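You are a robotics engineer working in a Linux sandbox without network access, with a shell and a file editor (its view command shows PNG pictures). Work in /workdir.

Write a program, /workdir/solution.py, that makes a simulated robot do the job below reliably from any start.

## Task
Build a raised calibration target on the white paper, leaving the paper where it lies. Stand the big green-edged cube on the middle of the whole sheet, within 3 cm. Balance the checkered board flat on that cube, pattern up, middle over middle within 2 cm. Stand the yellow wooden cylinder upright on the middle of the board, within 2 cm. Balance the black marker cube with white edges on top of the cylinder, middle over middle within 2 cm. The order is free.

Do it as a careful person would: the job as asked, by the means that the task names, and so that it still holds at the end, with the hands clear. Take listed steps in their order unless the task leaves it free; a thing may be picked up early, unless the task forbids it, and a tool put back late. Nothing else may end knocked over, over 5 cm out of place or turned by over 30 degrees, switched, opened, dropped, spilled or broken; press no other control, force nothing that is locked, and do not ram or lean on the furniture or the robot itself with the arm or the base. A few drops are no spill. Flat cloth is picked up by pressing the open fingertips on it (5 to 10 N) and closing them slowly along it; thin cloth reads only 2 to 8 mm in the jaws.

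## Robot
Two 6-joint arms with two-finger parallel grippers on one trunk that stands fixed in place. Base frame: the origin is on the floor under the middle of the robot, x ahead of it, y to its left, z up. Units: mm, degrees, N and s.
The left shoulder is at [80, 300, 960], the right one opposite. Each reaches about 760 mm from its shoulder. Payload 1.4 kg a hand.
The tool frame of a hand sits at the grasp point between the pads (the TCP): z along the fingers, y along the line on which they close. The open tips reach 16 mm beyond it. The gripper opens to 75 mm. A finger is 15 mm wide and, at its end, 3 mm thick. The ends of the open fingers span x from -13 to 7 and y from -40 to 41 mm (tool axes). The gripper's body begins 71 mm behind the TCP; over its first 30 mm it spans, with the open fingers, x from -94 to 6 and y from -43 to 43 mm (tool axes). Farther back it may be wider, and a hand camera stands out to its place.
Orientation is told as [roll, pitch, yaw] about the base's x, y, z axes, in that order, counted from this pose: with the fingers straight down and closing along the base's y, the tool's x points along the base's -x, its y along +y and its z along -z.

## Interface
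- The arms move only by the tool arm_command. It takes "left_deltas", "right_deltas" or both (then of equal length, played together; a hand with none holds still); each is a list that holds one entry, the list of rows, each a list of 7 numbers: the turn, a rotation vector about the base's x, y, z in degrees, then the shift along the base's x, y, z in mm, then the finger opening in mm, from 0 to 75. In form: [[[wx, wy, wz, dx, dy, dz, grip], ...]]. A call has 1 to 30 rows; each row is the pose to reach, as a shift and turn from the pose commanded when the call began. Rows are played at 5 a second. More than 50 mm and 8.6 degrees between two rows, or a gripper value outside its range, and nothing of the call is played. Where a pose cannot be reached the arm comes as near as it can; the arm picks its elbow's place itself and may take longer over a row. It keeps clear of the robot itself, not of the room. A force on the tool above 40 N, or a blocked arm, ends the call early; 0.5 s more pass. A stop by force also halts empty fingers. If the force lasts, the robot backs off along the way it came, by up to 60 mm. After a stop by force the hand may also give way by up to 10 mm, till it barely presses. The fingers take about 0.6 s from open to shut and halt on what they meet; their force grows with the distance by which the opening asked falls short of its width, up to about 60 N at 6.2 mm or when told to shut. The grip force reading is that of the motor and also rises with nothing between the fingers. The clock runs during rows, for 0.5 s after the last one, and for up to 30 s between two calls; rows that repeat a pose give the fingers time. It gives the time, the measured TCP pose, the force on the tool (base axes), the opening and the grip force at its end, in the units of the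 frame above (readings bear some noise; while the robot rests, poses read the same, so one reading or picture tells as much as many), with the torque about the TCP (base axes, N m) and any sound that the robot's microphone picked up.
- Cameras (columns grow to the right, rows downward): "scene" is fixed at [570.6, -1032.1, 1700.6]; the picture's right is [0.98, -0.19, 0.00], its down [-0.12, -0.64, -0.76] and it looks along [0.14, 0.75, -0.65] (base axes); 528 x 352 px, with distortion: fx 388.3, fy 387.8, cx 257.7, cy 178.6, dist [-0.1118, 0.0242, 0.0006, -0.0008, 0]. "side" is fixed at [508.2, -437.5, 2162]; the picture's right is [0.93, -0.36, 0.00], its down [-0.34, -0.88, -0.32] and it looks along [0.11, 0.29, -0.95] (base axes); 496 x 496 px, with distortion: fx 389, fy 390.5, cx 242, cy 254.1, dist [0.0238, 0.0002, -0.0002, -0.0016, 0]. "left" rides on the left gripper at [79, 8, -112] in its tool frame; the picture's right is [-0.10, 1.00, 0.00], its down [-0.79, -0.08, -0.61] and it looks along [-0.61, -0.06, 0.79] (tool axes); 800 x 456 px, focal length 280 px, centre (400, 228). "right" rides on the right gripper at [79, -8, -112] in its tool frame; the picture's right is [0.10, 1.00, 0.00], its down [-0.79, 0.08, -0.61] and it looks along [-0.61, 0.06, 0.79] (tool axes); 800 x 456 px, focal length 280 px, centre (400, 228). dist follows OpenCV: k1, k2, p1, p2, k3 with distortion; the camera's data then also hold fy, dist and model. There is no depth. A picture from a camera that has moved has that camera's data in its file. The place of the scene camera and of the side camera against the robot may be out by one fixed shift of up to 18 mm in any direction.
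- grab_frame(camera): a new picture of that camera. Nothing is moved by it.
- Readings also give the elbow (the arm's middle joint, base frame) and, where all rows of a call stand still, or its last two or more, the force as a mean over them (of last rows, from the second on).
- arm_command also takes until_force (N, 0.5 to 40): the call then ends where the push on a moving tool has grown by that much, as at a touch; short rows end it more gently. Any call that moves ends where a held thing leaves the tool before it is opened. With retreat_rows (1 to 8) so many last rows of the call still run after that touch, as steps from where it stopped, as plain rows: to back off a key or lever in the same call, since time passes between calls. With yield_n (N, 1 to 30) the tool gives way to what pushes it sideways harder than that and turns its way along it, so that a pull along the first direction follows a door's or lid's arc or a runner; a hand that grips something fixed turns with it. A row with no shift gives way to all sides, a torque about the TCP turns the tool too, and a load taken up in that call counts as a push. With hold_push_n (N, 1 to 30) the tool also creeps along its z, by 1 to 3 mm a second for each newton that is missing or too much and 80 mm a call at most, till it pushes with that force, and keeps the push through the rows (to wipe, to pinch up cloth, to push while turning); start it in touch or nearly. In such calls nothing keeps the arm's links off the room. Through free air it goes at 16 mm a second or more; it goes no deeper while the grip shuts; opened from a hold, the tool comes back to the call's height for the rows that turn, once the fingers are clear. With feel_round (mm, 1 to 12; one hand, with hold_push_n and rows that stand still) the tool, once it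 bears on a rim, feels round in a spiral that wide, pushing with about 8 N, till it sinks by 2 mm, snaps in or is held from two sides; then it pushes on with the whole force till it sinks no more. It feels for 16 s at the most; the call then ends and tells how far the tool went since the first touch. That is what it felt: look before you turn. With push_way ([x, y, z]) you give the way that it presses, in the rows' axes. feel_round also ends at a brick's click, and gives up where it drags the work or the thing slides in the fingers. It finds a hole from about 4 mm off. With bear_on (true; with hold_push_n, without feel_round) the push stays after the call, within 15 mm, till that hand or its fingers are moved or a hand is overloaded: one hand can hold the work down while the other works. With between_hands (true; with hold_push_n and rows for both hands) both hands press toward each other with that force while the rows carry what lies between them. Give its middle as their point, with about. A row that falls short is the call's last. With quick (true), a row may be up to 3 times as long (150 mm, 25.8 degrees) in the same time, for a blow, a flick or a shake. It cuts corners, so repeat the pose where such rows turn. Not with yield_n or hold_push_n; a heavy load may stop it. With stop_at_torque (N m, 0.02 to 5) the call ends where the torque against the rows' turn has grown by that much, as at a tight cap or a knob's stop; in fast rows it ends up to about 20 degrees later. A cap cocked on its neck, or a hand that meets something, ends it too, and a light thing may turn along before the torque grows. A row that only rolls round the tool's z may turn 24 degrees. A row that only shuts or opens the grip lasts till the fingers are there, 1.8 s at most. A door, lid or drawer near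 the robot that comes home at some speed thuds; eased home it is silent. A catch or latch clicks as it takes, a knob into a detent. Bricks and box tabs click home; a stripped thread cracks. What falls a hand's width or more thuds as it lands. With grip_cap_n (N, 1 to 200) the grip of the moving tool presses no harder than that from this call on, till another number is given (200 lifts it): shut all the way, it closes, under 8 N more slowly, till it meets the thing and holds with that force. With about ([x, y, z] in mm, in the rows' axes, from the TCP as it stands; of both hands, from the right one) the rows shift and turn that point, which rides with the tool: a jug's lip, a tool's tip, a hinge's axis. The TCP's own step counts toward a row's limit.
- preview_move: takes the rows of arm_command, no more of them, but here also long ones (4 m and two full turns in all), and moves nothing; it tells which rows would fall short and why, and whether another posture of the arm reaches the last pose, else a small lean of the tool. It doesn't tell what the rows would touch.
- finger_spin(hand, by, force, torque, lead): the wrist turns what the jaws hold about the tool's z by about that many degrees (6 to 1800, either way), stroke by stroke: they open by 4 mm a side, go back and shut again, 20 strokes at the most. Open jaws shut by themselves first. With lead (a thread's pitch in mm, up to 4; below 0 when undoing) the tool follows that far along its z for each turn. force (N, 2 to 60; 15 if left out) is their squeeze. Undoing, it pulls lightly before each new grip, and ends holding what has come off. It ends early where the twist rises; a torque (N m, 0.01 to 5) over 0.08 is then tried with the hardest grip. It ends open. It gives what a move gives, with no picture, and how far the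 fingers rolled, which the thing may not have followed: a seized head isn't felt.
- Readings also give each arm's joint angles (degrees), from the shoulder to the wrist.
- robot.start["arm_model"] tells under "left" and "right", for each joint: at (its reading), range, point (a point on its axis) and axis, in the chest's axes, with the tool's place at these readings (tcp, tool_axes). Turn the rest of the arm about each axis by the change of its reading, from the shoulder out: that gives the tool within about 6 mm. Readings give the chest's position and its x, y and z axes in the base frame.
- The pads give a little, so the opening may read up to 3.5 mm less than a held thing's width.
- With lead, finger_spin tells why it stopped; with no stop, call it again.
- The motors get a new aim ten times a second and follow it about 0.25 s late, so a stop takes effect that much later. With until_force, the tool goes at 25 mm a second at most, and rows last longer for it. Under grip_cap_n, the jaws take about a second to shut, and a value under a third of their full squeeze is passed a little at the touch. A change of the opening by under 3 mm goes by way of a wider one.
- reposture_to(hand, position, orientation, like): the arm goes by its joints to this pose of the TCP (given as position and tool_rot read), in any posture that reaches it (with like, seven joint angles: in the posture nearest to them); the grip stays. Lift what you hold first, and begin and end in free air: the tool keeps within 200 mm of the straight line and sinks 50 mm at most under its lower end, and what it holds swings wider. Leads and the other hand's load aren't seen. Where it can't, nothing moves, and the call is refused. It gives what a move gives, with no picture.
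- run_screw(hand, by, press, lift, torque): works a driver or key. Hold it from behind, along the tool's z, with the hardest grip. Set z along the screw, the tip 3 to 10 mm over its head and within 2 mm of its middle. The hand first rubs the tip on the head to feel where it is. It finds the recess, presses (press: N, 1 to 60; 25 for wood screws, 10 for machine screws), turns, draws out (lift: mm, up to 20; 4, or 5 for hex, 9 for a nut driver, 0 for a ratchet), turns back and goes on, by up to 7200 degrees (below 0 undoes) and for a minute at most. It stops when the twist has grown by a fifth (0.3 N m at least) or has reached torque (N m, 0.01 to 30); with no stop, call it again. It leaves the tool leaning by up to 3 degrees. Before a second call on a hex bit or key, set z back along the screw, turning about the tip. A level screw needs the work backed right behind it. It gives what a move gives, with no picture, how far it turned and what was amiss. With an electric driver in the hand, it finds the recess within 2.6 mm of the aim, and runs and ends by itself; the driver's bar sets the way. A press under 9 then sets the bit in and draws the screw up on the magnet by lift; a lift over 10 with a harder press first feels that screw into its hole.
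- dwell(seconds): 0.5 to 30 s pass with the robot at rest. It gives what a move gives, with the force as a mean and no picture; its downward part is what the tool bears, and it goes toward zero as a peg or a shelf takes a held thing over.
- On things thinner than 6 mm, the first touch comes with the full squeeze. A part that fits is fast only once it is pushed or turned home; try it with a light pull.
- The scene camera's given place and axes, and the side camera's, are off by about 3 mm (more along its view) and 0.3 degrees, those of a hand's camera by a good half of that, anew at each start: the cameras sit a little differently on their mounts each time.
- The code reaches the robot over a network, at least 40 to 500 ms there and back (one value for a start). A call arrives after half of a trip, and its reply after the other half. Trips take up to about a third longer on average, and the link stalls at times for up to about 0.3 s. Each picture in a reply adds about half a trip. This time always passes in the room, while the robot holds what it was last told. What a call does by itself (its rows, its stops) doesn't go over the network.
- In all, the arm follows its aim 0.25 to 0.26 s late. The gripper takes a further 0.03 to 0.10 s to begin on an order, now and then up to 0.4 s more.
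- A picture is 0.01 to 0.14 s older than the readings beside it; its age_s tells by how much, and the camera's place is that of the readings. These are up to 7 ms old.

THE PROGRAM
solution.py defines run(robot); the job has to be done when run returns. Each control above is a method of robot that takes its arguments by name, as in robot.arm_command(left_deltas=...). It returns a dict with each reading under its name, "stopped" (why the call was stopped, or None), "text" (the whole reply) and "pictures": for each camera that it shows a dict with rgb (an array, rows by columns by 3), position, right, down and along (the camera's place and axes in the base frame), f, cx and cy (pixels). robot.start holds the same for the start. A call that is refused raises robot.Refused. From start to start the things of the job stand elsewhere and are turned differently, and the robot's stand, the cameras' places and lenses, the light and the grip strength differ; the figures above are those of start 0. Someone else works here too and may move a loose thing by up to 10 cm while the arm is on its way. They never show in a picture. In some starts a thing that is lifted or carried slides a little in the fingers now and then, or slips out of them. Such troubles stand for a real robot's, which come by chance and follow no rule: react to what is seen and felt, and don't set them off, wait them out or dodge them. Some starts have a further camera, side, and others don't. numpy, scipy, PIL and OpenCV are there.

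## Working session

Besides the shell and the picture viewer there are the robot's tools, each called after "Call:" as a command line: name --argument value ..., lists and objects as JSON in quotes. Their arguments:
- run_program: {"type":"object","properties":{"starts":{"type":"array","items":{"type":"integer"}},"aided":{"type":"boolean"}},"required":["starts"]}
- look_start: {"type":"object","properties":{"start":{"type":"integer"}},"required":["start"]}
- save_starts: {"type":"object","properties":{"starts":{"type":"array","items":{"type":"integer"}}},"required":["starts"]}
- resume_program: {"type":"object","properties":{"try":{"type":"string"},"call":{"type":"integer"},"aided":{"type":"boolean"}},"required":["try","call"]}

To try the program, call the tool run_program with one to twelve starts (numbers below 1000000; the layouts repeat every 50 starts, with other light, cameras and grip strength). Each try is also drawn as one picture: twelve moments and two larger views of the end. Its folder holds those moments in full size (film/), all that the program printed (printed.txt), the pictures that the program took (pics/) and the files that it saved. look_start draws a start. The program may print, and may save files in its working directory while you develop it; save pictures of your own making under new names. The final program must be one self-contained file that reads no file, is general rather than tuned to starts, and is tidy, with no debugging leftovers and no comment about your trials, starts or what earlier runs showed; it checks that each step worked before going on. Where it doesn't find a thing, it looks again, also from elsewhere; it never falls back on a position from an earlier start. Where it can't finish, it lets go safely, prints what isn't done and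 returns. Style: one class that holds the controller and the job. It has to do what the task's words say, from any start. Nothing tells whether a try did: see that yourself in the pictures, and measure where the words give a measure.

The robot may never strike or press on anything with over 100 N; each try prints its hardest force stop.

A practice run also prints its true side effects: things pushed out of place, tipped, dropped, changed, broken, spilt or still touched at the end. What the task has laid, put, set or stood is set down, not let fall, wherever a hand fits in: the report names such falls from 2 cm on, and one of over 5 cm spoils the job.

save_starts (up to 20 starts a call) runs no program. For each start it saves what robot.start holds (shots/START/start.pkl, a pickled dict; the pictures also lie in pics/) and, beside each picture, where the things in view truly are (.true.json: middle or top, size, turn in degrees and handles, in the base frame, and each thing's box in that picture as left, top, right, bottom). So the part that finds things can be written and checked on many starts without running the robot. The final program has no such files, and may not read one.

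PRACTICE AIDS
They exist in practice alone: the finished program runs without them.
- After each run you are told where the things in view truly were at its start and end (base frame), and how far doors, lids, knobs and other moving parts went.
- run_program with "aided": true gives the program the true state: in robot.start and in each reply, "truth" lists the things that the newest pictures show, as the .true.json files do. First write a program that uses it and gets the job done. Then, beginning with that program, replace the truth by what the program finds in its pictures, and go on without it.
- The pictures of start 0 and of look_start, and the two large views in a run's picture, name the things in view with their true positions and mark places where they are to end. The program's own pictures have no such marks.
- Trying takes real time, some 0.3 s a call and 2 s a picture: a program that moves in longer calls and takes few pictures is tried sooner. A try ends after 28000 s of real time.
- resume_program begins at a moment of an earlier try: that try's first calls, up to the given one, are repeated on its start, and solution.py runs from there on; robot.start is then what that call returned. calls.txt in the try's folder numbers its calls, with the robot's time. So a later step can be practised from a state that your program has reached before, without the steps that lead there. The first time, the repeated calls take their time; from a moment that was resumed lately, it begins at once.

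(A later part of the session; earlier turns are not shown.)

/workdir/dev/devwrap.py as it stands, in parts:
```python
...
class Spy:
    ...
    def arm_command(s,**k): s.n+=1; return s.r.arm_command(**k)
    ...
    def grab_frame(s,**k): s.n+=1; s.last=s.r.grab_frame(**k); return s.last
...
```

```bash
cd /workdir; for d in runs/020_*; do echo "== $d"; grep -E "PLAN|Setback|TROUBLE|RESTATE" $d/log.txt | cut -c1-150; done
```

```text
== runs/020_start24
[24 54s] PLAN green direct left ease 1.04 pitch 51 heading 35 offsets [inf inf inf inf] grip [0. 0. 3.]
[43 93s] PLAN board pull right ease 1.04 pitch 24 heading 0 offsets [3.1 inf inf inf] grip 
[58 124s] PLAN board direct left ease 0.87 pitch 69 heading -60 offsets [3.4 inf inf inf] grip [-59. -39.   0.]
[84 185s] PLAN cylinder direct right ease 1.05 pitch 56 heading 71 offsets [3.1 2.2 inf inf] grip [0. 0. 8.]
[104 236s] PLAN marker direct left ease 0.90 pitch 67 heading -41 offsets [3.1 2.1 1.2 inf] grip [-6.5  0.  12.6]
== runs/020_start25
[24 53s] PLAN green direct left ease 1.06 pitch 43 heading 39 offsets [inf inf inf inf] grip [0. 0. 3.]
[43 95s] PLAN board pull right ease 1.04 pitch 30 heading 0 offsets [3.2 inf inf inf] grip 
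[65 140s] PLAN board pull right ease 1.04 pitch 9 heading 0 offsets [3.8 inf inf inf] grip 
[80 164s] PLAN board direct left ease 0.84 pitch 68 heading -60 offsets [3.9 inf inf inf] grip [-59. -39.   0.]
[107 227s] PLAN cylinder direct left ease 1.05 pitch 60 heading -31 offsets [4.1 0.3 inf inf] grip [ 0.  0. 20.]
[126 274s] PLAN marker direct left ease 1.05 pitch 63 heading 1 offsets [4.  0.4 1.9 inf] grip [0. 0. 3.]
[137 295s] PLAN marker direct left ease 1.05 pitch 64 heading 1 offsets [4.  0.2 1.6 inf] grip [0. 0. 3.]
== runs/020_start27
[24 56s] PLAN green direct left ease 1.06 pitch 43 heading 25 offsets [inf inf inf inf] grip [0. 0. 3.]
[43 96s] PLAN green direct left ease 1.04 pitch 56 heading -56 offsets [27.7  inf  inf  inf] grip [0. 0. 3.]
[62 134s] PLAN board pull right ease 1.04 pitch 21 heading 0 offsets [1.3 inf inf inf] grip 
[82 174s] PLAN board direct left ease 0.74 pitch 68 heading -45 offsets [1.4 inf inf inf] grip [-39.3 -39.    0. ]
[110 238s] PLAN cylinder direct left ease 1.04 pitch 64 heading -47 offsets [1.2 2.3 inf inf] grip [ 0.  0. 20.]
[129 284s] PLAN marker direct left ease 1.05 pitch 63 heading -33 offsets [1.2 1.2 0.9 inf] grip [0. 0. 3.]
== runs/020_start28
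[24 61s] PLAN green direct left ease 1.06 pitch 51 heading -28 offsets [inf inf inf inf] grip [0. 0. 3.]
[43 108s] PLAN board pull right ease 1.04 pitch 24 heading 0 offsets [5.1 inf inf inf] grip 
[67 163s] PLAN board direct left ease 0.82 pitch 68 heading -60 offsets [5.1 inf inf inf] grip [-59. -39.   0.]
[94 239s] PLAN cylinder direct right ease 1.03 pitch 56 heading 55 offsets [5.  1.4 inf inf] grip [0. 0. 8.]
[115 295s] PLAN marker direct left ease 1.06 pitch 71 heading 15 offsets [5.1 1.6 1.1 inf] grip [0. 0. 3.]
[127 326s] PLAN marker direct left ease 1.06 pitch 71 heading 15 offsets [5.1 1.5 0.9 inf] grip [0. 0. 3.]
[136 347s] PLAN marker direct left ease 1.06 pitch 71 heading 15 offsets [5.2 1.5 1.  inf] grip [0. 0. 3.]
[145 366s] PLAN marker direct left ease 1.06 pitch 71 heading 15 offsets [5.2 1.5 0.9 inf] grip [0. 0. 3.]
== runs/020_start29
[24 58s] PLAN green direct left ease 1.06 pitch 51 heading 0 offsets [inf inf inf inf] grip [0. 0. 3.]
[44 105s] PLAN board pull right ease 0.98 pitch 37 heading 0 offsets [1.5 inf inf inf] grip 
[68 161s] PLAN board pull right ease 1.04 pitch 10 heading 0 offsets [1.7 inf inf inf] grip 
[84 191s] PLAN board direct left ease 0.99 pitch 83 heading -75 offsets [2.3 inf inf inf] grip [-59. -39.   0.]
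[120 286s] PLAN cylinder direct right ease 1.04 pitch 64 heading 55 offsets [2.1 3.2 inf inf] grip [ 0.  0. 20.]
[140 338s] PLAN marker direct left ease 1.04 pitch 68 heading -24 offsets [2.1 3.4 2.4 inf] grip [0. 0. 3.]
== runs/020_start53
[24 62s] PLAN green direct left ease 1.06 pitch 47 heading 29 offsets [inf inf inf inf] grip [0. 0. 3.]
[43 107s] PLAN board pull right ease 1.04 pitch 18 heading 0 offsets [3.1 inf inf inf] grip 
[63 153s] PLAN board direct left ease 0.87 pitch 68 heading -60 offsets [2.9 inf inf inf] grip [-59. -39.   0.]
[90 225s] PLAN cylinder direct right ease 1.05 pitch 60 heading 71 offsets [2.8 0.5 inf inf] grip [ 0.  0. 20.]
[113 285s] PLAN marker direct left ease 1.05 pitch 68 heading -10 offsets [2.7 0.2 1.7 inf] grip [0. 0. 3.]
== runs/020_start54
[24 55s] PLAN green direct left ease 1.05 pitch 51 heading 44 offsets [inf inf inf inf] grip [0. 0. 3.]
[45 101s] PLAN board pull right ease 1.04 pitch 9 heading 0 offsets [0.4 inf inf inf] grip 
[60 133s] PLAN board direct left ease 0.99 pitch 83 heading -75 offsets [0.6 inf inf inf] grip [-59. -39.   0.]
[87 197s] PLAN cylinder direct right ease 1.04 pitch 64 heading 63 offsets [0.2 0.7 inf inf] grip [ 0.  0. 20.]
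[110 255s] PLAN marker relay right ease 1.06 pitch 32 heading 47 offsets [0.3 0.9 1.7 inf] grip [ 0.  0. 10.]
[128 294s] PLAN marker direct left ease 1.06 pitch 71 heading 0 offsets [0.3 0.9 2.1 inf] grip [0. 0. 3.]
== runs/020_start55
[24 55s] PLAN green direct left ease 1.06 pitch 43 heading -70 offsets [inf inf inf inf] grip [0. 0. 3.]
[43 99s] PLAN board pull right ease 1.04 pitch 9 heading 0 offsets [1.9 inf inf inf] grip 
[58 130s] PLAN board direct left ease 0.92 pitch 76 heading -90 offsets [1.7 inf inf inf] grip [-39.3 -39.    0. ]
[87 198s] PLAN cylinder direct right ease 0.66 pitch 68 heading -7 offsets [2.  1.2 inf inf] grip [-6.5  0.  24.6]
[108 246s] PLAN marker direct right ease 1.05 pitch 60 heading 1 offsets [2.  1.1 3.5 inf] grip [0. 0. 3.]
== runs/020_start57
[24 55s] PLAN green direct left ease 0.75 pitch 59 heading -29 offsets [inf inf inf inf] grip [-8.7  0.  18. ]
[43 96s] PLAN board pull right ease 1.04 pitch 36 heading 0 offsets [9.2 inf inf inf] grip 
[65 139s] PLAN board pull right ease 1.04 pitch 22 heading 0 offsets [8.7 inf inf inf] grip 
[79 161s] PLAN board direct left ease 0.86 pitch 69 heading -15 offsets [8.7 inf inf inf] grip [-59. -39.   0.]
[106 226s] PLAN cylinder relay right ease 0.67 pitch 64 heading 24 offsets [8.9 1.4 inf inf] grip [-7.2  0.  15.5]
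[129 275s] PLAN cylinder direct left ease 1.07 pitch 80 heading 0 offsets [8.9 1.4 inf inf] grip [0. 0. 8.]
[142 305s] PLAN cylinder direct left ease 1.07 pitch 80 heading 0 offsets [8.9 1.9 inf inf] grip [0. 0. 8.]
[156 331s] PLAN cylinder direct left ease 1.07 pitch 80 heading 0 offsets [8.9 1.8 inf inf] grip [0. 0. 8.]
[167 352s] PLAN cylinder direct left ease 1.08 pitch 80 heading 0 offsets [8.9 1.7 inf inf] grip [0. 0. 8.]
[190 403s] PLAN marker relay left ease 1.06 pitch 32 heading -40 offsets [8.8 1.6 3.9 inf] grip [ 0.  0. 10.]
[209 442s] PLAN marker direct left ease 1.06 pitch 80 heading 0 offsets [8.9 1.7 4.1 inf] grip [0. 0. 3.]
[220 464s] PLAN marker direct left ease 1.06 pitch 80 heading 0 offsets [8.9 1.8 4.6 inf] grip [0. 0. 3.]
[232 489s] PLAN marker direct left ease 1.06 pitch 80 heading 0 offsets [8.9 1.9 4.8 inf] grip [0. 0. 3.]
[243 512s] PLAN marker direct left ease 1.06 pitch 80 heading 0 offsets [8.9 1.9 5.  inf] grip [0. 0. 3.]
== runs/020_start6
[24 53s] PLAN green direct left ease 1.05 pitch 51 heading -17 offsets [inf inf inf inf] grip [0. 0. 3.]
[43 93s] PLAN board pull right ease 1.04 pitch 12 heading 0 offsets [6.5 inf inf inf] grip 
[58 123s] PLAN board direct left ease 0.95 pitch 82 heading -75 offsets [4.1 inf inf inf] grip [-59. -39.   0.]
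[86 193s] PLAN board direct right ease 1.04 pitch 89 heading -14 offsets [ 4. inf inf inf] grip [-59.   19.5   0. ]
[111 257s] PLAN cylinder direct right ease 1.05 pitch 60 heading 55 offsets [1.9 2.1 inf inf] grip [ 0.  0. 20.]
[130 304s] PLAN marker direct left ease 1.04 pitch 68 heading -22 offsets [1.9 1.9 1.7 inf] grip [ 0.  0. 10.]
== runs/020_start69
[24 55s] PLAN green relay left ease 0.40 pitch 31 heading -14 offsets [inf inf inf inf] grip [0. 0. 3.]
[43 94s] PLAN green direct right ease 0.39 pitch 63 heading 36 offsets [inf inf inf inf] grip [-9.   0.  17.4]
[65 145s] PLAN board pull right ease 1.04 pitch 39 heading 0 offsets [13.1  inf  inf  inf] grip 
[83 176s] PLAN board direct right ease 0.86 pitch 68 heading 0 offsets [13.4  inf  inf  inf] grip [ 59. -39.   0.]
[107 229s] PLAN cylinder relay right ease 1.00 pitch 64 heading 0 offsets [13.7  0.4  inf  inf] grip [-6.3  0.  25.1]
[128 277s] PLAN cylinder direct right ease 1.07 pitch 80 heading 0 offsets [13.4  0.2  inf  inf] grip [0. 0. 8.]
[139 299s] PLAN cylinder direct right ease 1.08 pitch 80 heading 0 offsets [13.4  0.2  inf  inf] grip [0. 0. 8.]
[150 322s] PLAN cylinder direct right ease 1.08 pitch 79 heading 0 offsets [13.3  0.2  inf  inf] grip [0. 0. 8.]
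[161 346s] PLAN cylinder direct right ease 1.08 pitch 79 heading 0 offsets [13.3  0.2  inf  inf] grip [0. 0. 8.]
[185 401s] PLAN marker direct right ease 1.07 pitch 87 heading 19 offsets [13.1  0.1  7.2  inf] grip [0. 0. 3.]
== runs/020_start72
[24 54s] PLAN green direct left ease 1.06 pitch 44 heading 2 offsets [inf inf inf inf] grip [0. 0. 3.]
[43 92s] PLAN board pull right ease 1.04 pitch 9 heading 0 offsets [2.4 inf inf inf] grip 
[51 113s] PLAN board pull right ease 1.04 pitch 10 heading 0 offsets [2.4 inf inf inf] grip 
[66 137s] PLAN board direct left ease 0.99 pitch 83 heading -75 offsets [2.1 inf inf inf] grip [-59. -39.   0.]
[96 205s] PLAN cylinder relay right ease 1.09 pitch 40 heading 32 offsets [2.2 0.6 inf inf] grip [0. 0. 8.]
[116 253s] PLAN cylinder direct left ease 1.10 pitch 56 heading -24 offsets [2.1 0.5 inf inf] grip [0. 0. 8.]
[135 299s] PLAN marker direct left ease 1.05 pitch 64 heading -7 offsets [2.2 0.2 1.2 inf] grip [0. 0. 3.]
```

```bash
cd /workdir/dev; timeout 550 python b2.py '020_*' > ../v/b2b.txt; grep MOVED ../v/b2b.txt | grep -v blue; grep UNSEEN ../v/b2b.txt | awk '$6<340 && $12>=100'
```

```text
MOVED 020_start24 18 board [-34.  -1.   0.]
MOVED 020_start25 18 board [-95.   0.   0.]
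MOVED 020_start25 19 board [-35.   1.   0.]
MOVED 020_start27 24 board [-74.  -2.   0.]
MOVED 020_start27 25 board [-37.   2.   0.]
MOVED 020_start28 18 board [-97.  -1.   0.]
MOVED 020_start28 19 board [-33.   1.   0.]
MOVED 020_start29 18 board [-119.   -1.    0.]
MOVED 020_start29 19 board [-36.   0.   0.]
MOVED 020_start53 18 board [-58.  -1.   0.]
MOVED 020_start53 19 board [-38.   1.   0.]
MOVED 020_start54 18 board [-44.  -1.   0.]
MOVED 020_start55 18 board [-40.   1.   0.]
MOVED 020_start57 18 board [-39.  -2.   0.]
MOVED 020_start57 19 board [-36.   2.   0.]
MOVED 020_start6 18 board [-48.   1.   0.]
MOVED 020_start69 24 board [-55.   1.   0.]
MOVED 020_start72 16 board [ 30. -80.   0.]
MOVED 020_start72 20 board [-70.   0.   0.]
UNSEEN 020_start25 43 marker dist 134 part 1.00 share 0.00 len 403 fit 1.00 err 8
UNSEEN 020_start25 47 marker dist 134 part 1.00 share 0.43 len 406 fit 0.70 err 8
UNSEEN 020_start28 38 marker dist 134 part 1.00 share 0.00 len 393 fit 0.35 err 9
UNSEEN 020_start28 38 green dist 284 part 0.83 share 0.00 len 454 fit 0.00 err 9
UNSEEN 020_start28 42 marker dist 136 part 1.00 share 0.19 len 388 fit 0.42 err 9
UNSEEN 020_start28 42 green dist 286 part 0.80 share 0.00 len 444 fit 0.00 err 9
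UNSEEN 020_start28 45 marker dist 136 part 1.00 share 0.24 len 386 fit 0.31 err 9
UNSEEN 020_start28 45 green dist 287 part 0.80 share 0.00 len 443 fit 0.00 err 9
UNSEEN 020_start28 48 marker dist 135 part 1.00 share 0.18 len 389 fit 0.55 err 9
UNSEEN 020_start28 48 green dist 287 part 0.80 share 0.00 len 434 fit 0.00 err 9
UNSEEN 020_start54 43 marker dist 138 part 1.00 share 0.26 len 384 fit 0.47 err 8
UNSEEN 020_start57 42 marker dist 262 part 0.67 share 0.67 len 259 fit 0.67 err 11
UNSEEN 020_start57 43 green dist 315 part 1.00 share 0.00 len 450 fit 0.00 err 11
UNSEEN 020_start57 43 cylinder dist 135 part 1.00 share 0.00 len 449 fit 0.00 err 10
UNSEEN 020_start57 46 marker dist 263 part 0.63 share 0.63 len 245 fit 0.67 err 11
UNSEEN 020_start57 47 green dist 314 part 1.00 share 0.00 len 450 fit 0.00 err 11
UNSEEN 020_start57 47 cylinder dist 133 part 1.00 share 0.00 len 456 fit 0.38 err 10
UNSEEN 020_start57 51 green dist 316 part 1.00 share 0.00 len 449 fit 0.00 err 11
UNSEEN 020_start57 51 cylinder dist 135 part 1.00 share 0.00 len 445 fit 0.00 err 10
UNSEEN 020_start57 55 green dist 316 part 1.00 share 0.00 len 453 fit 0.00 err 11
UNSEEN 020_start57 55 cylinder dist 135 part 1.00 share 0.00 len 448 fit 0.38 err 10
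UNSEEN 020_start57 68 green dist 337 part 0.70 share 0.00 len 179 fit 0.00 err 12
UNSEEN 020_start57 68 marker dist 180 part 1.00 share 0.38 len 310 fit 0.76 err 11
UNSEEN 020_start57 69 green dist 293 part 0.66 share 0.00 len 216 fit 0.00 err 12
UNSEEN 020_start57 69 marker dist 139 part 1.00 share 0.00 len 594 fit 0.15 err 11
UNSEEN 020_start57 72 marker dist 183 part 1.00 share 0.60 len 304 fit 0.75 err 12
UNSEEN 020_start57 73 green dist 289 part 0.64 share 0.00 len 212 fit 0.00 err 12
UNSEEN 020_start57 73 marker dist 134 part 1.00 share 0.00 len 615 fit 0.00 err 12
UNSEEN 020_start57 76 green dist 336 part 0.69 share 0.00 len 176 fit 0.00 err 12
UNSEEN 020_start57 77 green dist 292 part 0.67 share 0.00 len 221 fit 0.00 err 12
UNSEEN 020_start57 77 marker dist 138 part 1.00 share 0.00 len 596 fit 0.00 err 12
UNSEEN 020_start57 80 green dist 338 part 0.69 share 0.00 len 175 fit 0.00 err 12
UNSEEN 020_start57 80 marker dist 181 part 1.00 share 0.68 len 306 fit 0.80 err 12
UNSEEN 020_start57 81 green dist 293 part 0.66 share 0.00 len 216 fit 0.00 err 12
UNSEEN 020_start57 81 marker dist 138 part 1.00 share 0.07 len 597 fit 0.15 err 12
UNSEEN 020_start69 43 green dist 335 part 1.00 share 0.00 len 565 fit 0.00 err 3
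UNSEEN 020_start69 43 cylinder dist 135 part 1.00 share 0.00 len 449 fit 0.40 err 2
UNSEEN 020_start69 47 green dist 334 part 1.00 share 0.00 len 563 fit 0.00 err 3
UNSEEN 020_start69 47 cylinder dist 134 part 1.00 share 0.00 len 453 fit 0.42 err 2
UNSEEN 020_start69 51 green dist 336 part 1.00 share 0.00 len 575 fit 0.00 err 3
UNSEEN 020_start69 51 cylinder dist 134 part 1.00 share 0.00 len 452 fit 0.40 err 2
UNSEEN 020_start69 55 green dist 335 part 1.00 share 0.00 len 571 fit 0.00 err 3
UNSEEN 020_start69 55 cylinder dist 134 part 1.00 share 0.00 len 452 fit 0.40 err 1
UNSEEN 020_start69 62 marker dist 178 part 1.00 share 0.35 len 462 fit 0.62 err 2
UNSEEN 020_start69 63 marker dist 134 part 1.00 share 0.35 len 624 fit 0.55 err 2
UNSEEN 020_start69 63 green dist 336 part 1.00 share 0.00 len 492 fit 0.00 err 2
```

```bash
cd /workdir/dev; cat mont.py; python - <<'E'
import cv2,numpy as np
fs=['020_start28/look38','020_start57/look43','020_start57/look73','020_start25/look43']
ims=[cv2.imread(f'/workdir/runs/{f}.jpg') for f in fs]
cv2.imwrite('/workdir/v/a.png',np.vstack([np.hstack(ims[:2]),np.hstack(ims[2:])]))
E
sed -n 25,75p ../runs/020_start27/log.txt | cut -c1-200; echo; sed -n 68,125p ../runs/020_start6/log.txt | cut -c1-200
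```

```text
import cv2,numpy as np
def mont(ims,cols=2,out='/workdir/v/a.png',w=800):
    o=[]
    for im in ims:
        o.append(cv2.resize(im,(w,int(w*ims[0].shape[0]/ims[0].shape[1])),interpolation=cv2.INTER_AREA if w<im.shape[1] else cv2.INTER_CUBIC))
    while len(o)%cols: o.append(o[0]*0)
    cv2.imwrite(out,np.vstack([np.hstack(o[i:i+cols]) for i in range(0,len(o),cols)])[:,:,::-1])
[26 61s]    fingers l 75.0 75.2 0.0
[27 65s]    travel l miss [ 0.5 -0.3 -0.8  0.  -0.1  0.1] F [-3.  2. -1.] w 75.2 at [505. 249. 989.] el 92
[28 65s] look9 l  pap[-11.4   6.5   0.4] gre[-12.4   6.3  -0.1]
[29 68s]    glide l miss [-1.5  1.3 -2.8  0.1  0.3  0.1] F [-4. -0.  0.] w 75.2 at [505. 249. 929.] el 103
[30 68s] look10 l  pap[-11.4   7.    0.4] gre[-12.6   6.7  -0.1] mar[-11.9   5.9   0.1]
[31 71s]    glide l miss [-0.9 -0.5 -0.7 -0.   0.5  0.2] F [-4.  0.  0.] w 75.2 at [536. 265. 893.] el 100
[32 71s] look11 l  pap[-11.6   7.3   0.4] gre[-12.8   6.9  -0.1]
[33 74s]    fingers l 0 59.5 50.0
[34 77s]    glide l miss [-0.3  0.  -2.4 -0.   0.2 -0. ] F [-0.  0. -4.] w 59.5 at [539. 264. 924.] el 96
[35 81s]    travel l miss [ 0.6 -0.6 -0.7  0.   0.2  0. ] F [-8.  3. -3.] w 59.5 at [618.  78. 923.] el 52
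[36 81s] look12 l  pap[-11.5   7.3   0.4] boa[-9.5  5.8  0.2] gre[-11.4   7.3  -0.8]t0/1 cyl[-9.9  6.7 -0.1] grip[ 3.6  0.4 -0.9 -0.   0.1 -0.1]
[37 84s]    glide l miss [-0.2 -0.4 -1.   0.2  0.1  0.1] F [-2.  0. -0.] w 59.5 at [620.  75. 905.] el 55
[38 84s] look13 l  pap[-11.5   7.3   0.3] gre[-11.    7.1  -0.8]t0/1 cyl[-9.9  6.7 -0.1] grip[ 0.  0.  0. -0.  0. -0.]
[39 88s]    glide l miss [ 3.9 -0.9  1.4 -0.6 -0.8 -0.2] F [ 3. -1.  1.] w 59.5 at [620.  75. 893.] el 57
[40 91s]    unload l miss [-0.2 -0.6 -0.9 -0.2 -0.1  0. ] F [-3.  1.  1.] w 59.5 at [624.  74. 895.] el 58
[41 93s]    fingers l 75.0 74.9 0.1
[42 96s]    glide l miss [-1.1  0.3 -1.7  0.3  0.3  0.1] F [ 6. -2.  1.] w 74.9 at [588. 103. 929.] el 70
[43 96s] look14 l  pap[-12.4   8.6   0.4] boa[-9.3  6.   0.2] gre[-11.2   9.8   0.6]t0/90 cyl[-9.7  6.9 -0.1]
[43 96s] PLAN green direct left ease 1.04 pitch 56 heading -56 offsets [27.7  inf  inf  inf] grip [0. 0. 3.]
[44 98s]    fingers l 75.0 74.9 0.1
[45 100s]    travel l miss [-0.5  0.8 -2.9  0.2  0.5  0. ] F [-7.  1. -1.] w 74.9 at [613.  90. 982.] el 57
[46 100s] look15 l  pap[-12.3   8.7   0.5] boa[-9.2  6.1  0.2] gre[-11.3   9.9   0.5]t0/90 cyl[-9.6  7.  -0.1]
[47 103s]    glide l miss [ 0.2  0.7 -0.7 -0.   0.4  0.2] F [ 0. -1.  1.] w 74.9 at [613.  91. 921.] el 68
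[48 103s] look16 l  pap[-12.2   8.6   0.5] gre[-11.3   9.9   0.4]t0/90 cyl[-9.6  6.9 -0. ]
[49 108s]    glide l miss [ 2.8 -0.5  1.4 -0.3 -1.   0.2] F [-7.  2. -0.] w 74.9 at [636.  56. 893.] el 58
[50 110s]    glide l miss [ 1.8 -1.2 -0.1 -0.2 -0.2 -0.1] F [-1.  2.  1.] w 74.9 at [636.  56. 893.] el 57
[51 110s] look17 l  pap[-12.3   8.4   0.5] gre[-11.2   9.3   0.3]t0/90 cyl[-9.9  6.7 -0. ]
[52 112s]    fingers l 0 59.3 50.5
[53 115s]    glide l miss [-0.6 -0.  -0.   0.  -0.   0. ] F [-1.  0. -3.] w 59.3 at [637.  57. 923.] el 51
[54 120s]    travel l miss [-0.4 -0.4 -3.3 -0.1  0.3  0.1] F [1. 1. 1.] w 59.3 at [619.  77. 923.] el 62
[55 120s] look18 l  pap[-13.2   8.3   0.5] gre[-12.4   7.3  -0.1]t0/90 grip[-1.3  0.1  1.2 -0.1 -0.   0.1]
[56 123s]    glide l miss [-0.6 -0.4 -1.4  0.1  0.3 -0.1] F [ 0. -1.  0.] w 59.3 at [618.  77. 902.] el 65
[57 123s] look19 l  pap[-13.2   8.3   0.5] gre[-12.5   7.7  -0.7]t0/90 grip[-0.1  0.1 -0.  -0.  -0.   0. ]
[58 127s]    glide l miss [ 1.7 -0.3  1.3 -0.3 -0.7  0.2] F [ 1. -0.  1.] w 59.3 at [618.  77. 891.] el 67
[59 129s]    unload l miss [ 0.3  1.2 -0.6 -0.  -0.2  0.4] F [1. 0. 2.] w 59.3 at [619.  77. 892.] el 68
[60 131s]    fingers l 75.0 74.8 0.1
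[61 134s]    glide l miss [-0.2  0.2 -1.5  0.2  0.1 -0. ] F [ 6. -3. -0.] w 74.8 at [569.  65. 919.] el 77
[62 134s] look20 l  pap[-12.7   9.    0.5] gre[-12.4   8.7   0.7]t0/90 cyl[-9.2  7.2  0. ]
[62 134s] PLAN board pull right ease 1.04 pitch 21 heading 0 offsets [1.3 inf inf inf] grip 
[63 140s]    travel l miss [-0.6 -0.5 -0.6 -0.1  0.2 -0.3] F [2. 2. 2.] w 74.8 at [ 293.  508. 1028.] el 105
[64 141s]    fingers r 75.0 75.1 0.0
[65 145s]    travel r miss [ 0.3  0.4 -0.2  0.2  0.1 -0.4] F [-8. -1. -3.] w 75.1 at [ 575. -250.  961.] el 36
[66 145s] look21 r  pap[-12.5   9.    0.5] boa[-8.6  6.3  0.3] gre[-12.3   8.5   0.6]t0/90 cyl[-9.1  7.5  0. ] blu[-5.9  7.4 -0.2]
[67 148s]    glide r miss [-0.1 -1.7 -0.7 -0.2  0.2 -0.1] F [6. 1. 1.] w 75.1 at [ 575. -250.  901.] el 56
[68 148s] look22 r  pap[-12.8   8.6   0.5] boa[-9.3  6.1  0.3] gre[-12.3   8.1   0.5]t0/90 cyl[-9.7  7.3  0.1] blu[-6.6  6.9 -0.2]
[69 151s]    glide r miss [-0.8  0.4 -0.6  0.3  0.   0.1] F [ 6.  1. -0.] w 75.1 at [ 574. -250.  883.] el 61
[70 151s] look23 r  pap[-13.    8.4   0.5] boa[-9.7  6.   0.4] gre[-12.3   8.    0.5]t0/90 cyl[-10.    7.2   0.1]
[71 155s]    glide r miss [ 5.   0.1  0.5 -0.1 -0.8 -0.1] F [ 6. -1. -0.] w 75.1 at [ 485. -251.  882.] el 95
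[72 157s]    glide r miss [ 2.7  0.3  1.6  0.  -0.9 -0.1] F [ 6.  0. -1.] w 75.1 at [ 485. -251.  882.] el 95
[73 157s] look24 r  pap[-13.2   8.2   0.6] boa[-10.5   7.    0.1] gre[-12.8   8.1   0.5]t0/90
[74 160s]    glide r miss [ 7.7  0.6  3.6  0.2 -2.  -0. ] F [ 5. -0.  1.] w 75.1 at [ 445. -251.  882.] el 106

[68 146s]    fingers l 0 17.6 47.1
[69 148s]    glide l miss [ 1.3  1.8 -8.3  1.   0.4 -0. ] F [-0.  2. -2.] w 17.6 at [ 353. -310.  911.] el 87
[71 156s]    travel l miss [-1.2  0.6 -0.6  0.5  0.3  0.2] F [-4.  6. -0.] w 17.6 at [575. -65. 959.] el 54
[72 156s] look23 l  pap[-7.   8.9  0.3] gre[-5.2  8.5  0. ] grip[0. 0. 0. 0. 0. 0.]
[73 163s]    travel r miss [-0.5  1.1 -1.6 -0.2  0.2 -0.1] F [-3. -3. -3.] w 74.9 at [ 452. -103. 1133.] el 50
[74 163s] look24 r  pap[-6.9  8.9  0.3] boa[-2.2  7.6 -2.1]t0/1 mar[-5.1  4.7  0. ] grip[ 0.5 -2.9  2.8 -0.4 -0.1  0. ] edge 371.1
[75 166s]    glide l miss [-0.7 -0.8 -1.   0.4  0.2 -0. ] F [-4.  4. -1.] w 17.6 at [573. -66. 943.] el 53
[76 166s] look25 l  pap[-6.9  8.8  0.3] gre[-5.2  8.3  0. ] grip[0. 0. 0. 0. 0. 0.]
[77 171s]    travel r miss [-0.2 -0.5  0.3 -0.1  0.1  0. ] F [3. 2. 3.] w 74.9 at [ 454. -102. 1112.] el 59
[78 171s] look26 r  pap[-6.8  8.8  0.3] boa[-1.6  7.6 -3.3] mar[-5.2  4.9  0.1] grip[ 0.3 -0.5  1.5  0.1  0.   0.1] edge 371.6
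[79 174s]    glide l miss [ 0.4 -0.2  1.1 -0.6 -0.4 -0.1] F [-3.  3. -0.] w 17.6 at [571. -67. 932.] el 53
[80 176s]    unload l miss [ 0.2 -0.3 -2.9 -0.1  0.3  0. ] F [-4.  6.  1.] w 17.6 at [572. -67. 933.] el 53
[81 179s]    fingers l 52.0 51.7 0.1
[82 182s]    glide l miss [-0.5  0.  -2.6 -0.3  0.1  0.3] F [ 3. -5. -2.] w 51.7 at [514. -82. 931.] el 64
[83 182s] look27 l  pap[-6.8  8.8  0.3] gre[-5.2  8.2 -0. ]
[84 187s]    travel r miss [-0.3 -0.7 -0.  -0.1 -0.   0. ] F [ 2. -0.  2.] w 74.9 at [ 313. -508. 1039.] el 105
[85 193s]    travel l miss [ 1.3 -0.9 -3.4  0.3  0.5 -0.1] F [11. -3.  5.] w 51.7 at [ 553.   95. 1040.] el 54
[86 193s] look28 l  boa[-5.2  8.2 -6.4] cyl[-1.   6.6 -0.2] edge 376.5
[86 193s] PLAN board direct right ease 1.04 pitch 89 heading -14 offsets [ 4. inf inf inf] grip [-59.   19.5   0. ]
[87 201s]    travel l miss [-0.6 -1.2  0.1 -0.4  0.3  0. ] F [2. 2. 2.] w 51.7 at [ 304.  510. 1030.] el 104
[88 202s]    fingers r 52.0 51.9 0.1
[89 208s]    travel r miss [ 1.7  0.7  0.5  0.2 -0.1  0.2] F [-2. -4.  2.] w 51.9 at [521.   6. 984.] el 86
[90 208s] look29 r  pap[-6.6  8.5  0.3] boa[-3.6  7.9 -1.9] gre[-4.9  8.  -0.1]
[91 212s]    glide r miss [-0.2 -2.8 -0.7 -0.5  0.  -0.7] F [-3. -3.  2.] w 51.9 at [523.   6. 928.] el 87
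[92 212s] look30 r  pap[-6.5  8.4  0.3] gre[-4.9  7.9 -0.1]
[93 216s]    glide r miss [ 0.1  0.2 -1.  -0.5  0.2 -0. ] F [-4. -4.  2.] w 51.9 at [571.  -7. 928.] el 78
[94 216s] look31 r  pap[-6.5  8.4  0.3] gre[-4.8  7.8 -0.2]
[95 219s]    fingers r 0 17.7 45.6
[96 222s]    glide r miss [ 0.5 -0.8 -6.  -0.7  0.5 -0.1] F [ 2.  2. -4.] w 17.7 at [571.  -5. 958.] el 78
[97 227s]    travel r miss [-0.8  0.7 -4.9 -0.1  0.8  0.2] F [-1.  0. -1.] w 17.7 at [595. -76. 959.] el 112
[98 227s] look32 r  pap[-6.2  8.3  0.3] gre[-3.9  7.7 -0.1] grip[0. 0. 0. 0. 0. 0.]
[99 234s]    travel l miss [ 0.  -1.9 -0.1 -0.3 -0.  -0.1] F [-4.  3. -1.] w 51.7 at [ 500.   41. 1063.] el 73
[100 234s] look33 l  pap[-3.5  7.4  0.2] boa[-2.4  6.7 -0.8]t1/1 gre[-3.9  7.8 -0.1] grip[ 2.2 -0.4  0.8 -0.2  0.2  0.2]
[101 238s]    glide r miss [ 0.5 -1.5 -1.3 -0.   0.3 -0.3] F [-3.  1. -3.] w 17.7 at [593. -76. 939.] el 112
[102 238s] look34 r  pap[-3.8  7.2  0.2] gre[-3.8  7.7 -0.1] grip[0. 0. 0. 0. 0. 0.]
[103 243s]    travel l miss [ 1.7  0.3 -1.3 -0.1 -0.  -0.1] F [-6.  4. -5.] w 51.7 at [ 518.   30. 1067.] el 41
[104 243s] look35 l  pap[-3.9  7.4  0.2] boa[-2.6  6.8 -1.4] gre[-3.8  7.8 -0.1] grip[-1.1  0.8  0.3 -0.3 -0.2  0.3]
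[105 247s]    glide r miss [-0.6  2.4  0.3  0.  -0.1  0.4] F [-1. -1.  2.] w 17.7 at [593. -76. 928.] el 112
[106 250s]    unload r miss [ 0.1 -0.5 -1.2  0.3  0.4 -0.1] F [-0.  0.  3.] w 17.7 at [593. -74. 928.] el 112
[107 252s]    fingers r 52.0 52.2 0.1
[108 255s]    glide r miss [ 0.1 -0.  -0.7 -0.1  0.1 -0.2] F [ 2.  2. -4.] w 52.2 at [ 560. -125.  925.] el 124
[109 255s] look36 r  pap[-3.7  6.6  0.2] gre[-4.7  6.9 -0.1] mar[-5.2  4.6  0.1]
[110 257s]    travel l miss [-0.1  0.5 -1.4 -0.   0.4  0.3] F [ 6. -5.  3.] w 51.7 at [ 516.   33. 1059.] el 47
[111 257s] look37 l  pap[-4.6  8.1 -0.1] boa[-3.9  7.4 -0. ] gre[-5.8  7.4 -0. ]
[111 257s] PLAN cylinder direct right ease 1.05 pitch 60 heading 55 offsets [1.9 2.1 inf inf] grip [ 0.  0. 20.]
[112 263s]    travel l miss [-1.9  0.9 -0.2  0.1 -0.   0.3] F [3. 2. 2.] w 51.7 at [ 302.  506. 1028.] el 105
[113 264s]    fingers r 75.0 75.0 0.0
[114 270s]    travel r miss [ 0.8 -0.4 -1.2 -0.   0.3 -0.1] F [ 5. -3.  1.] w 75.0 at [ 535. -370. 1000.] el 64
[115 270s] look38 r  pap[-4.5  8.  -0.1] gre[-5.7  7.4 -0. ] mar[-6.7  4.9  0.1] cyl[-1.6  6.7 -0.1] blu[-0.3  7.1  0.1] edge 376.5
[116 276s]    glide r miss [-0.4 -0.9 -1.3  0.1 -0.  -0.2] F [0. 0. 2.] w 75.0 at [ 535. -370.  940.] el 78
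[117 276s] look39 r  pap[-4.5  8.1 -0. ] gre[-5.7  7.4 -0. ] mar[-6.8  5.   0.1] cyl[-1.5  6.9 -0.1] blu[-0.2  7.2  0. ]
[118 280s]    glide r miss [-0.5 -0.1 -0.8  0.3  0.1 -0.1] F [ 0. -1.  1.] w 75.0 at [ 559. -334.  915.] el 81
[119 280s] look40 r  gre[-5.7  7.5 -0. ] mar[-6.9  5.1  0.1] cyl[-1.5  7.  -0.1] blu[-0.1  7.4  0. ]
[120 283s]    fingers r 0 34.5 59.9
[121 285s]    glide r miss [ 0.2 -0.1 -1.2 -0.1  0.3 -0.1] F [-1. -0. -3.] w 34.5 at [ 559. -336.  944.] el 76
[122 291s]    travel r miss [-0.6  1.3  1.4 -0.1 -0.2  0. ] F [6. 3. 2.] w 34.5 at [ 632.  -25. 1023.] el 51
[123 291s] look41 r  boa[-3.9  7.5  0. ] cyl[-3.1  8.3 -0.5] grip[-3.4 -0.2  0.5  0.   0.1 -0.1]
[124 294s]    glide r miss [ 0.5 -0.8 -2.1 -0.2  0.4 -0.3] F [7. 4. 1.] w 34.5 at [ 630.  -26. 1000.] el 58
```

View /workdir/v/a.png

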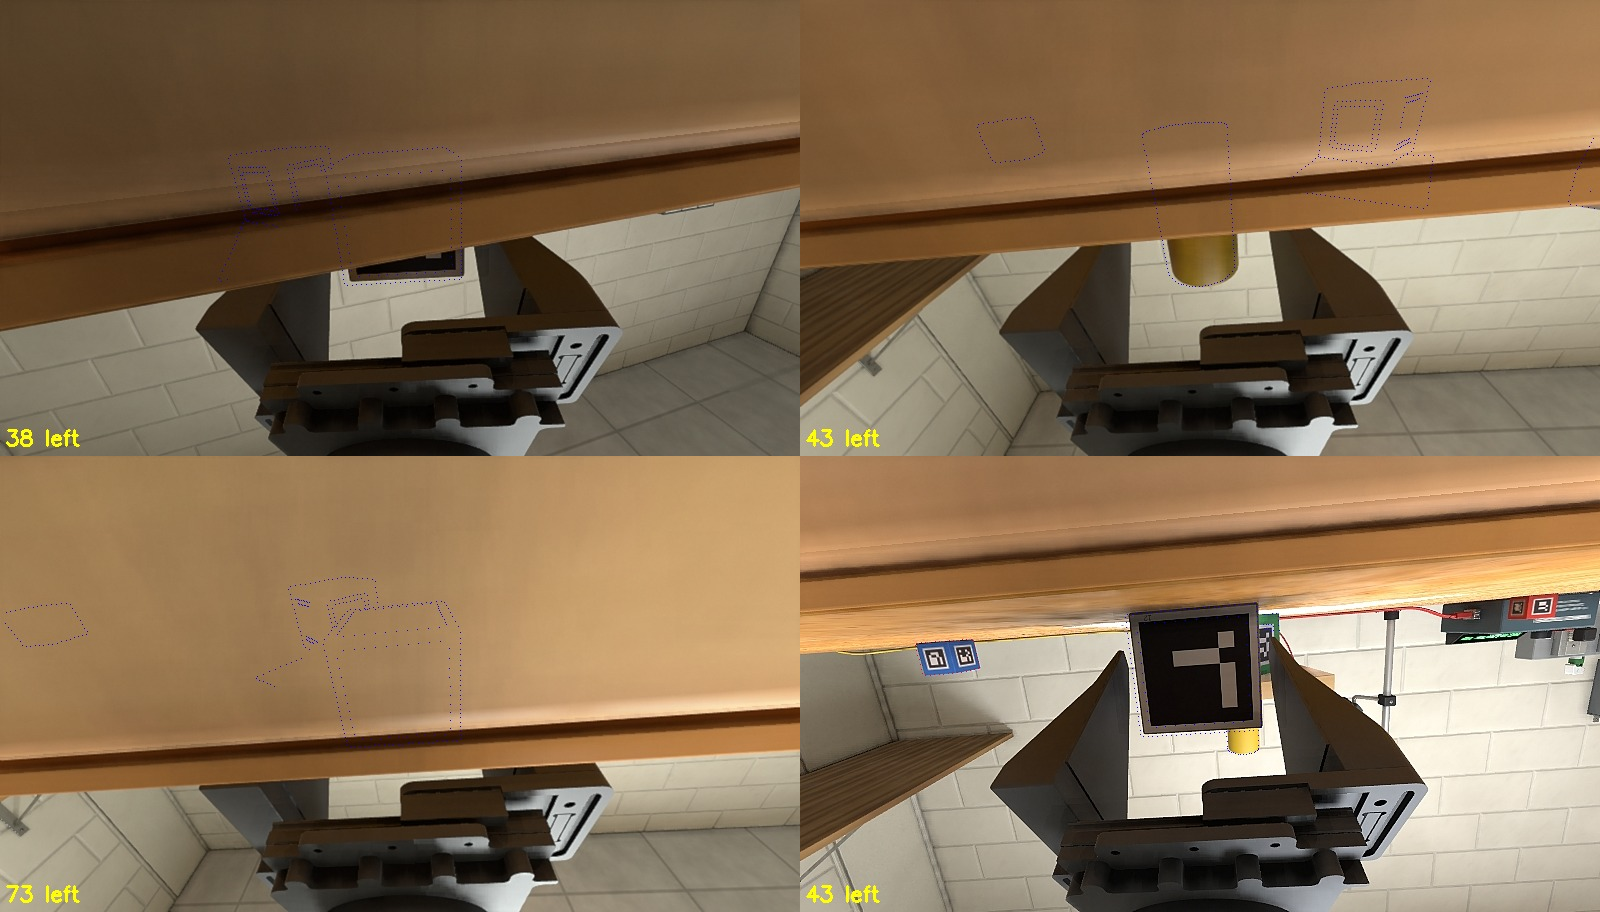

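```bash
cd /workdir/dev; python - <<'E'
import cv2,numpy as np,pickle
fs=['020_start27/look13','020_start27/look14','020_start6/look26','020_start6/look28']
ims=[cv2.imread(f'/workdir/runs/{f}.jpg') for f in fs]
cv2.imwrite('/workdir/v/a.png',np.vstack([np.hstack(ims[:2]),np.hstack(ims[2:])]))
for k in (11,12,13,14,20):
    d=pickle.load(open(f'/workdir/runs/020_start27/look{k}.pkl','rb')); print(k,d['truth'].get('green'))
E
cat ../runs/020_start27/calls.txt | sed -n 36,46p | cut -c1-250; ls ../runs/020_start27/film
```

```text
11 {'name': 'test cube', 'centre': [549.0, 258.0, 890.0], 'size': [60.0, 60.0, 60.0], 'yaw': -64.0, 'tilt': 0, 'foot_top_z': [860.0, 920.0]}
12 {'name': 'test cube', 'centre': [629.0, 74.0, 917.0], 'size': [60.0, 60.0, 60.0], 'yaw': -130.0, 'tilt': 1, 'foot_top_z': [886.0, 947.0]}
13 {'name': 'test cube', 'centre': [629.0, 70.0, 900.0], 'size': [60.0, 60.0, 60.0], 'yaw': -130.0, 'tilt': 1, 'foot_top_z': [869.0, 930.0]}
14 {'name': 'test cube', 'centre': [647.0, 46.0, 890.0], 'size': [60.0, 60.0, 60.0], 'yaw': -148.0, 'tilt': 90, 'foot_top_z': [860.0, 920.0]}
20 {'name': 'test cube', 'centre': [633.0, 69.0, 890.0], 'size': [60.0, 60.0, 60.0], 'yaw': -74.0, 'tilt': 90, 'foot_top_z': [860.0, 920.0]}
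36 81.2 s grab_frame
37 84.3 s arm_command
38 84.4 s grab_frame
39 88.5 s arm_command
40 90.7 s arm_command
41 93.1 s arm_command
42 95.9 s arm_command
43 96.0 s grab_frame
44 97.6 s arm_command
45 99.8 s arm_command
46 99.9 s grab_frame
00_0s.png
01_20s.png
02_45s.png
03_68s.png
04_88s.png
05_110s.png
06_134s.png
07_164s.png
08_198s.png
09_244s.png
10_288s.png
11_329s.png
```

View /workdir/v/a.png

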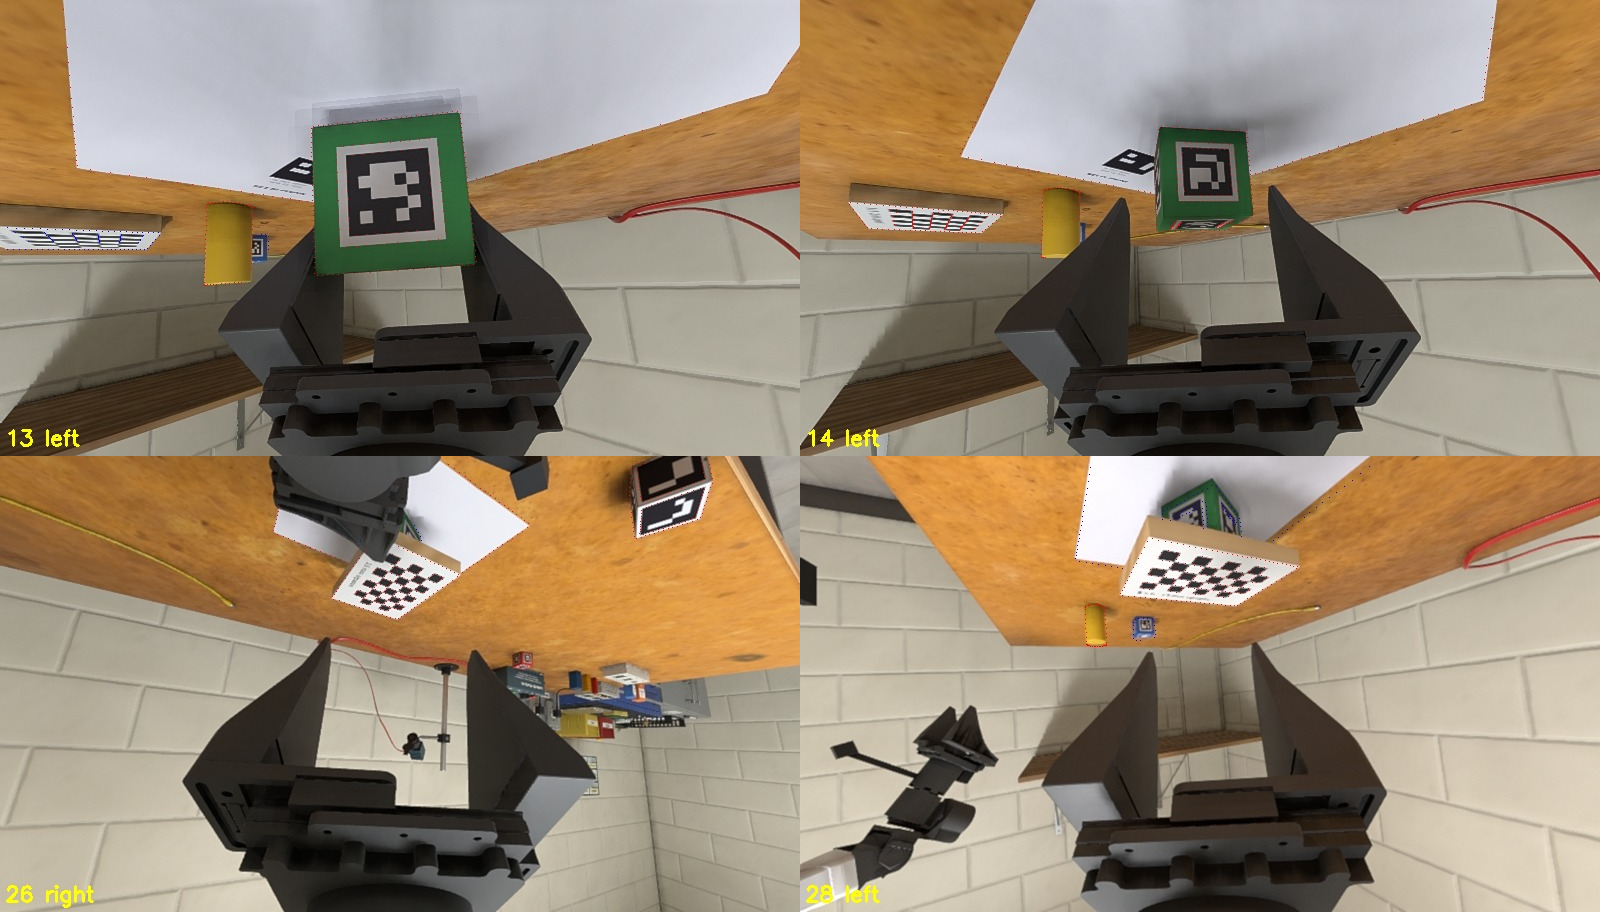

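```bash
cd /workdir; cp solution.py dev/last_dev.py; cat > solution.py <<'E'
import numpy as np, cv2
def run(robot):
    print(robot.start['text'][:900])
    for i in range(3):
        r=robot.grab_frame(camera='left')
        print([ (t['centre'],t.get('yaw'),t.get('tilt')) for t in r['truth'] if t['name']=='test cube' and t['size'][0]>50])
        if i==0: cv2.imwrite('a.png',r['pictures']['left']['rgb'][:,:,::-1])
        robot.dwell(seconds=1)
E
```

```text
(no output)
```

Call:
resume_program --try "020_start27" --call 41 --aided true

```text
start 27: the program ran to its end; ended at 98 s after 6 calls; force stops 0; side effects: none; picture: runs/021_start27/film.png
truly, at the start (base frame, mm): test cube middle [549.0, 258.0, 890.0], turned -64.0 degrees; workbench top top [764.0, 20.0, 860.0], turned -90.0 degrees; calibration board middle [511.0, -257.0, 869.0], turned -90.0 degrees; wooden cylinder middle [608.0, -123.0, 895.0], turned 56.0 degrees; marker cube middle [454.0, 145.0, 885.0], turned 147.0 degrees; test cube middle [680.0, -300.0, 880.0], turned -90.0 degrees; paper sheet middle [630.0, 70.0, 860.0], its own corners [[527.0, 213.0, 860.0], [517.0, -66.0, 861.0], [733.0, -73.0, 860.0], [743.0, 206.0, 861.0]], 100% lying open
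truly, at the end (base frame, mm): test cube middle [647.0, 46.0, 890.0], turned -148.0 degrees; workbench top top [764.0, 20.0, 860.0], turned -90.0 degrees; calibration board middle [511.0, -257.0, 869.0], turned -90.0 degrees; wooden cylinder middle [608.0, -123.0, 895.0], turned 56.0 degrees; marker cube middle [454.0, 145.0, 885.0], turned 147.0 degrees; paper sheet middle [631.0, 69.0, 860.0], its own corners [[528.0, 212.0, 860.0], [519.0, -67.0, 861.0], [734.0, -75.0, 860.0], [744.0, 205.0, 861.0]], 100% lying open; test cube middle [680.0, -300.0, 880.0], turned -90.0 degrees; sensor plug middle [1026.0, -140.0, 866.0], turned 36.0 degrees
time_s: 93.1
left_position: [628.7, 66.3, 898.2]
left_tool_rot: [-1.7, -47.4, -40.6]
left_ft_force: [-0.3, 1.0, 0.1]
left_mean force: [-2.0, 0.74, 0.65]
left_ft_torque: [-0.04, -0.04, 0.03]
left_gripper_width: 75.2
left_grip_force: 0.2
left_joint angles: [18.7, 51.6, 0.0, 58.7, 24.9, 72.4, -15.3]
left_elbow: [273.8, 228.1, 1124.4]
right_position: [308.6, -508.2, 1035.0]
right_tool_rot: [0.1, -34.7, -40.0]
right_ft_force: [1.1, -1.2, 1.8]
right_mean force: [1.74, -1.05, 1.29]
right_ft_torque: [0.03, 0.04, 0.05]
right_gripper_width: 75.1
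right_grip_force: 0.0
right_joint angles: [-40.0, -9.9, 0.0, 105.1, 50.2, 89.9, 0.0]
right_elbow: [41.6, -284.8, 1221.3]
left joints allow a turn about the tool's z of: [100.0, -130.0]
chest position: [-0.0, -0.1, 960.0]
chest axes: [[1.0, 0.0, 0.0], [0.0, 1.0, 0.0], [0.0, 0.0, 1.0]]
[([647.0, 46.0, 890.0], -148.0, 90)]
[([647.0, 46.0, 890.0], -148.0, 90)]
[([647.0, 46.0, 890.0], -148.0, 90)]
```

```bash
cd /workdir; cat > solution.py <<'E'
import numpy as np, cv2
def run(robot):
    def show(tag):
        r=robot.grab_frame(camera='left')
        print(tag,[ (t['centre'],t.get('yaw'),t.get('tilt'),t.get('foot_top_z')) for t in r['truth'] if t['name']=='test cube' and t['size'][0]>50])
        cv2.imwrite('a_%s.png'%tag,r['pictures']['left']['rgb'][:,:,::-1])
    print(robot.start['text'][:330])
    show('0')
    for w in (58,62,66,75):
        r=robot.arm_command(left_deltas=[[[0,0,0,0,0,0,w]]]); print(r['left_gripper_width'],r['left_grip_force'],r['left_ft_force'],r['left_position'],r['stopped'])
        show(str(w))
E
```

```text
(no output)
```

Call:
resume_program --try "020_start27" --call 40 --aided true

```text
start 27: the program ran to its end; ended at 97 s after 9 calls; force stops 0; side effects: none; picture: runs/022_start27/film.png
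truly, at the start (base frame, mm): test cube middle [549.0, 258.0, 890.0], turned -64.0 degrees; workbench top top [764.0, 20.0, 860.0], turned -90.0 degrees; calibration board middle [511.0, -257.0, 869.0], turned -90.0 degrees; wooden cylinder middle [608.0, -123.0, 895.0], turned 56.0 degrees; marker cube middle [454.0, 145.0, 885.0], turned 147.0 degrees; test cube middle [680.0, -300.0, 880.0], turned -90.0 degrees; paper sheet middle [630.0, 70.0, 860.0], its own corners [[527.0, 213.0, 860.0], [517.0, -66.0, 861.0], [733.0, -73.0, 860.0], [743.0, 206.0, 861.0]], 100% lying open
truly, at the end (base frame, mm): test cube middle [648.0, 51.0, 890.0], turned -135.0 degrees; workbench top top [764.0, 20.0, 860.0], turned -90.0 degrees; calibration board middle [511.0, -257.0, 869.0], turned -90.0 degrees; wooden cylinder middle [608.0, -123.0, 895.0], turned 56.0 degrees; marker cube middle [454.0, 145.0, 885.0], turned 147.0 degrees; paper sheet middle [630.0, 64.0, 860.0], its own corners [[519.0, 201.0, 860.0], [526.0, -79.0, 861.0], [742.0, -73.0, 860.0], [735.0, 206.0, 861.0]], 100% lying open; test cube middle [680.0, -300.0, 880.0], turned -90.0 degrees; sensor plug middle [1026.0, -140.0, 866.0], turned 36.0 degrees
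time_s: 90.7
left_position: [632.5, 64.6, 905.5]
left_tool_rot: [-1.2, -48.5, -40.9]
left_ft_force: [-2.3, 1.7, 0.9]
left_mean force: [-2.14, 0.98, 1.69]
left_ft_torque: [0.0, 0.06, 0.01]
left_gripper_width: 59.9
left_grip_force: 50.2
left_joint angles: [18.7, 51.4, 0.0, 57.9, 24.7, 72.3, -15.2]
left_elbow: [276.1, 227.4, 1121.5
0 [([633.0, 66.0, 891.0], -131.0, 1, [860.0, 921.0])]
60.0 11.5 [-3.6, 0.5, 1.8] [632.4, 64.7, 905.5] None
58 [([633.0, 66.0, 891.0], -131.0, 1, [860.0, 921.0])]
62.1 0.1 [-0.6, 0.0, 0.3] [632.3, 64.7, 906.2] None
62 [([648.0, 51.0, 890.0], -135.0, 90, [860.0, 920.0])]
65.8 0.0 [1.4, 0.4, 1.0] [632.3, 64.7, 906.2] None
66 [([648.0, 51.0, 890.0], -135.0, 90, [860.0, 920.0])]
74.7 0.0 [0.8, -0.4, 0.2] [632.3, 64.7, 906.1] None
75 [([648.0, 51.0, 890.0], -135.0, 90, [860.0, 920.0])]
```

```bash
cd /workdir; ls runs/022_start27; python - <<'E'
import cv2,numpy as np
ims=[cv2.imread(f'/workdir/runs/022_start27/a_{f}.png') for f in ('0','58','62','75')]
cv2.imwrite('/workdir/v/a.png',np.vstack([np.hstack(ims[:2]),np.hstack(ims[2:])]))
E
```

```text
a_0.png
a_58.png
a_62.png
a_66.png
a_75.png
calls.txt
film
film.png
pics
printed.txt
solution.py
```

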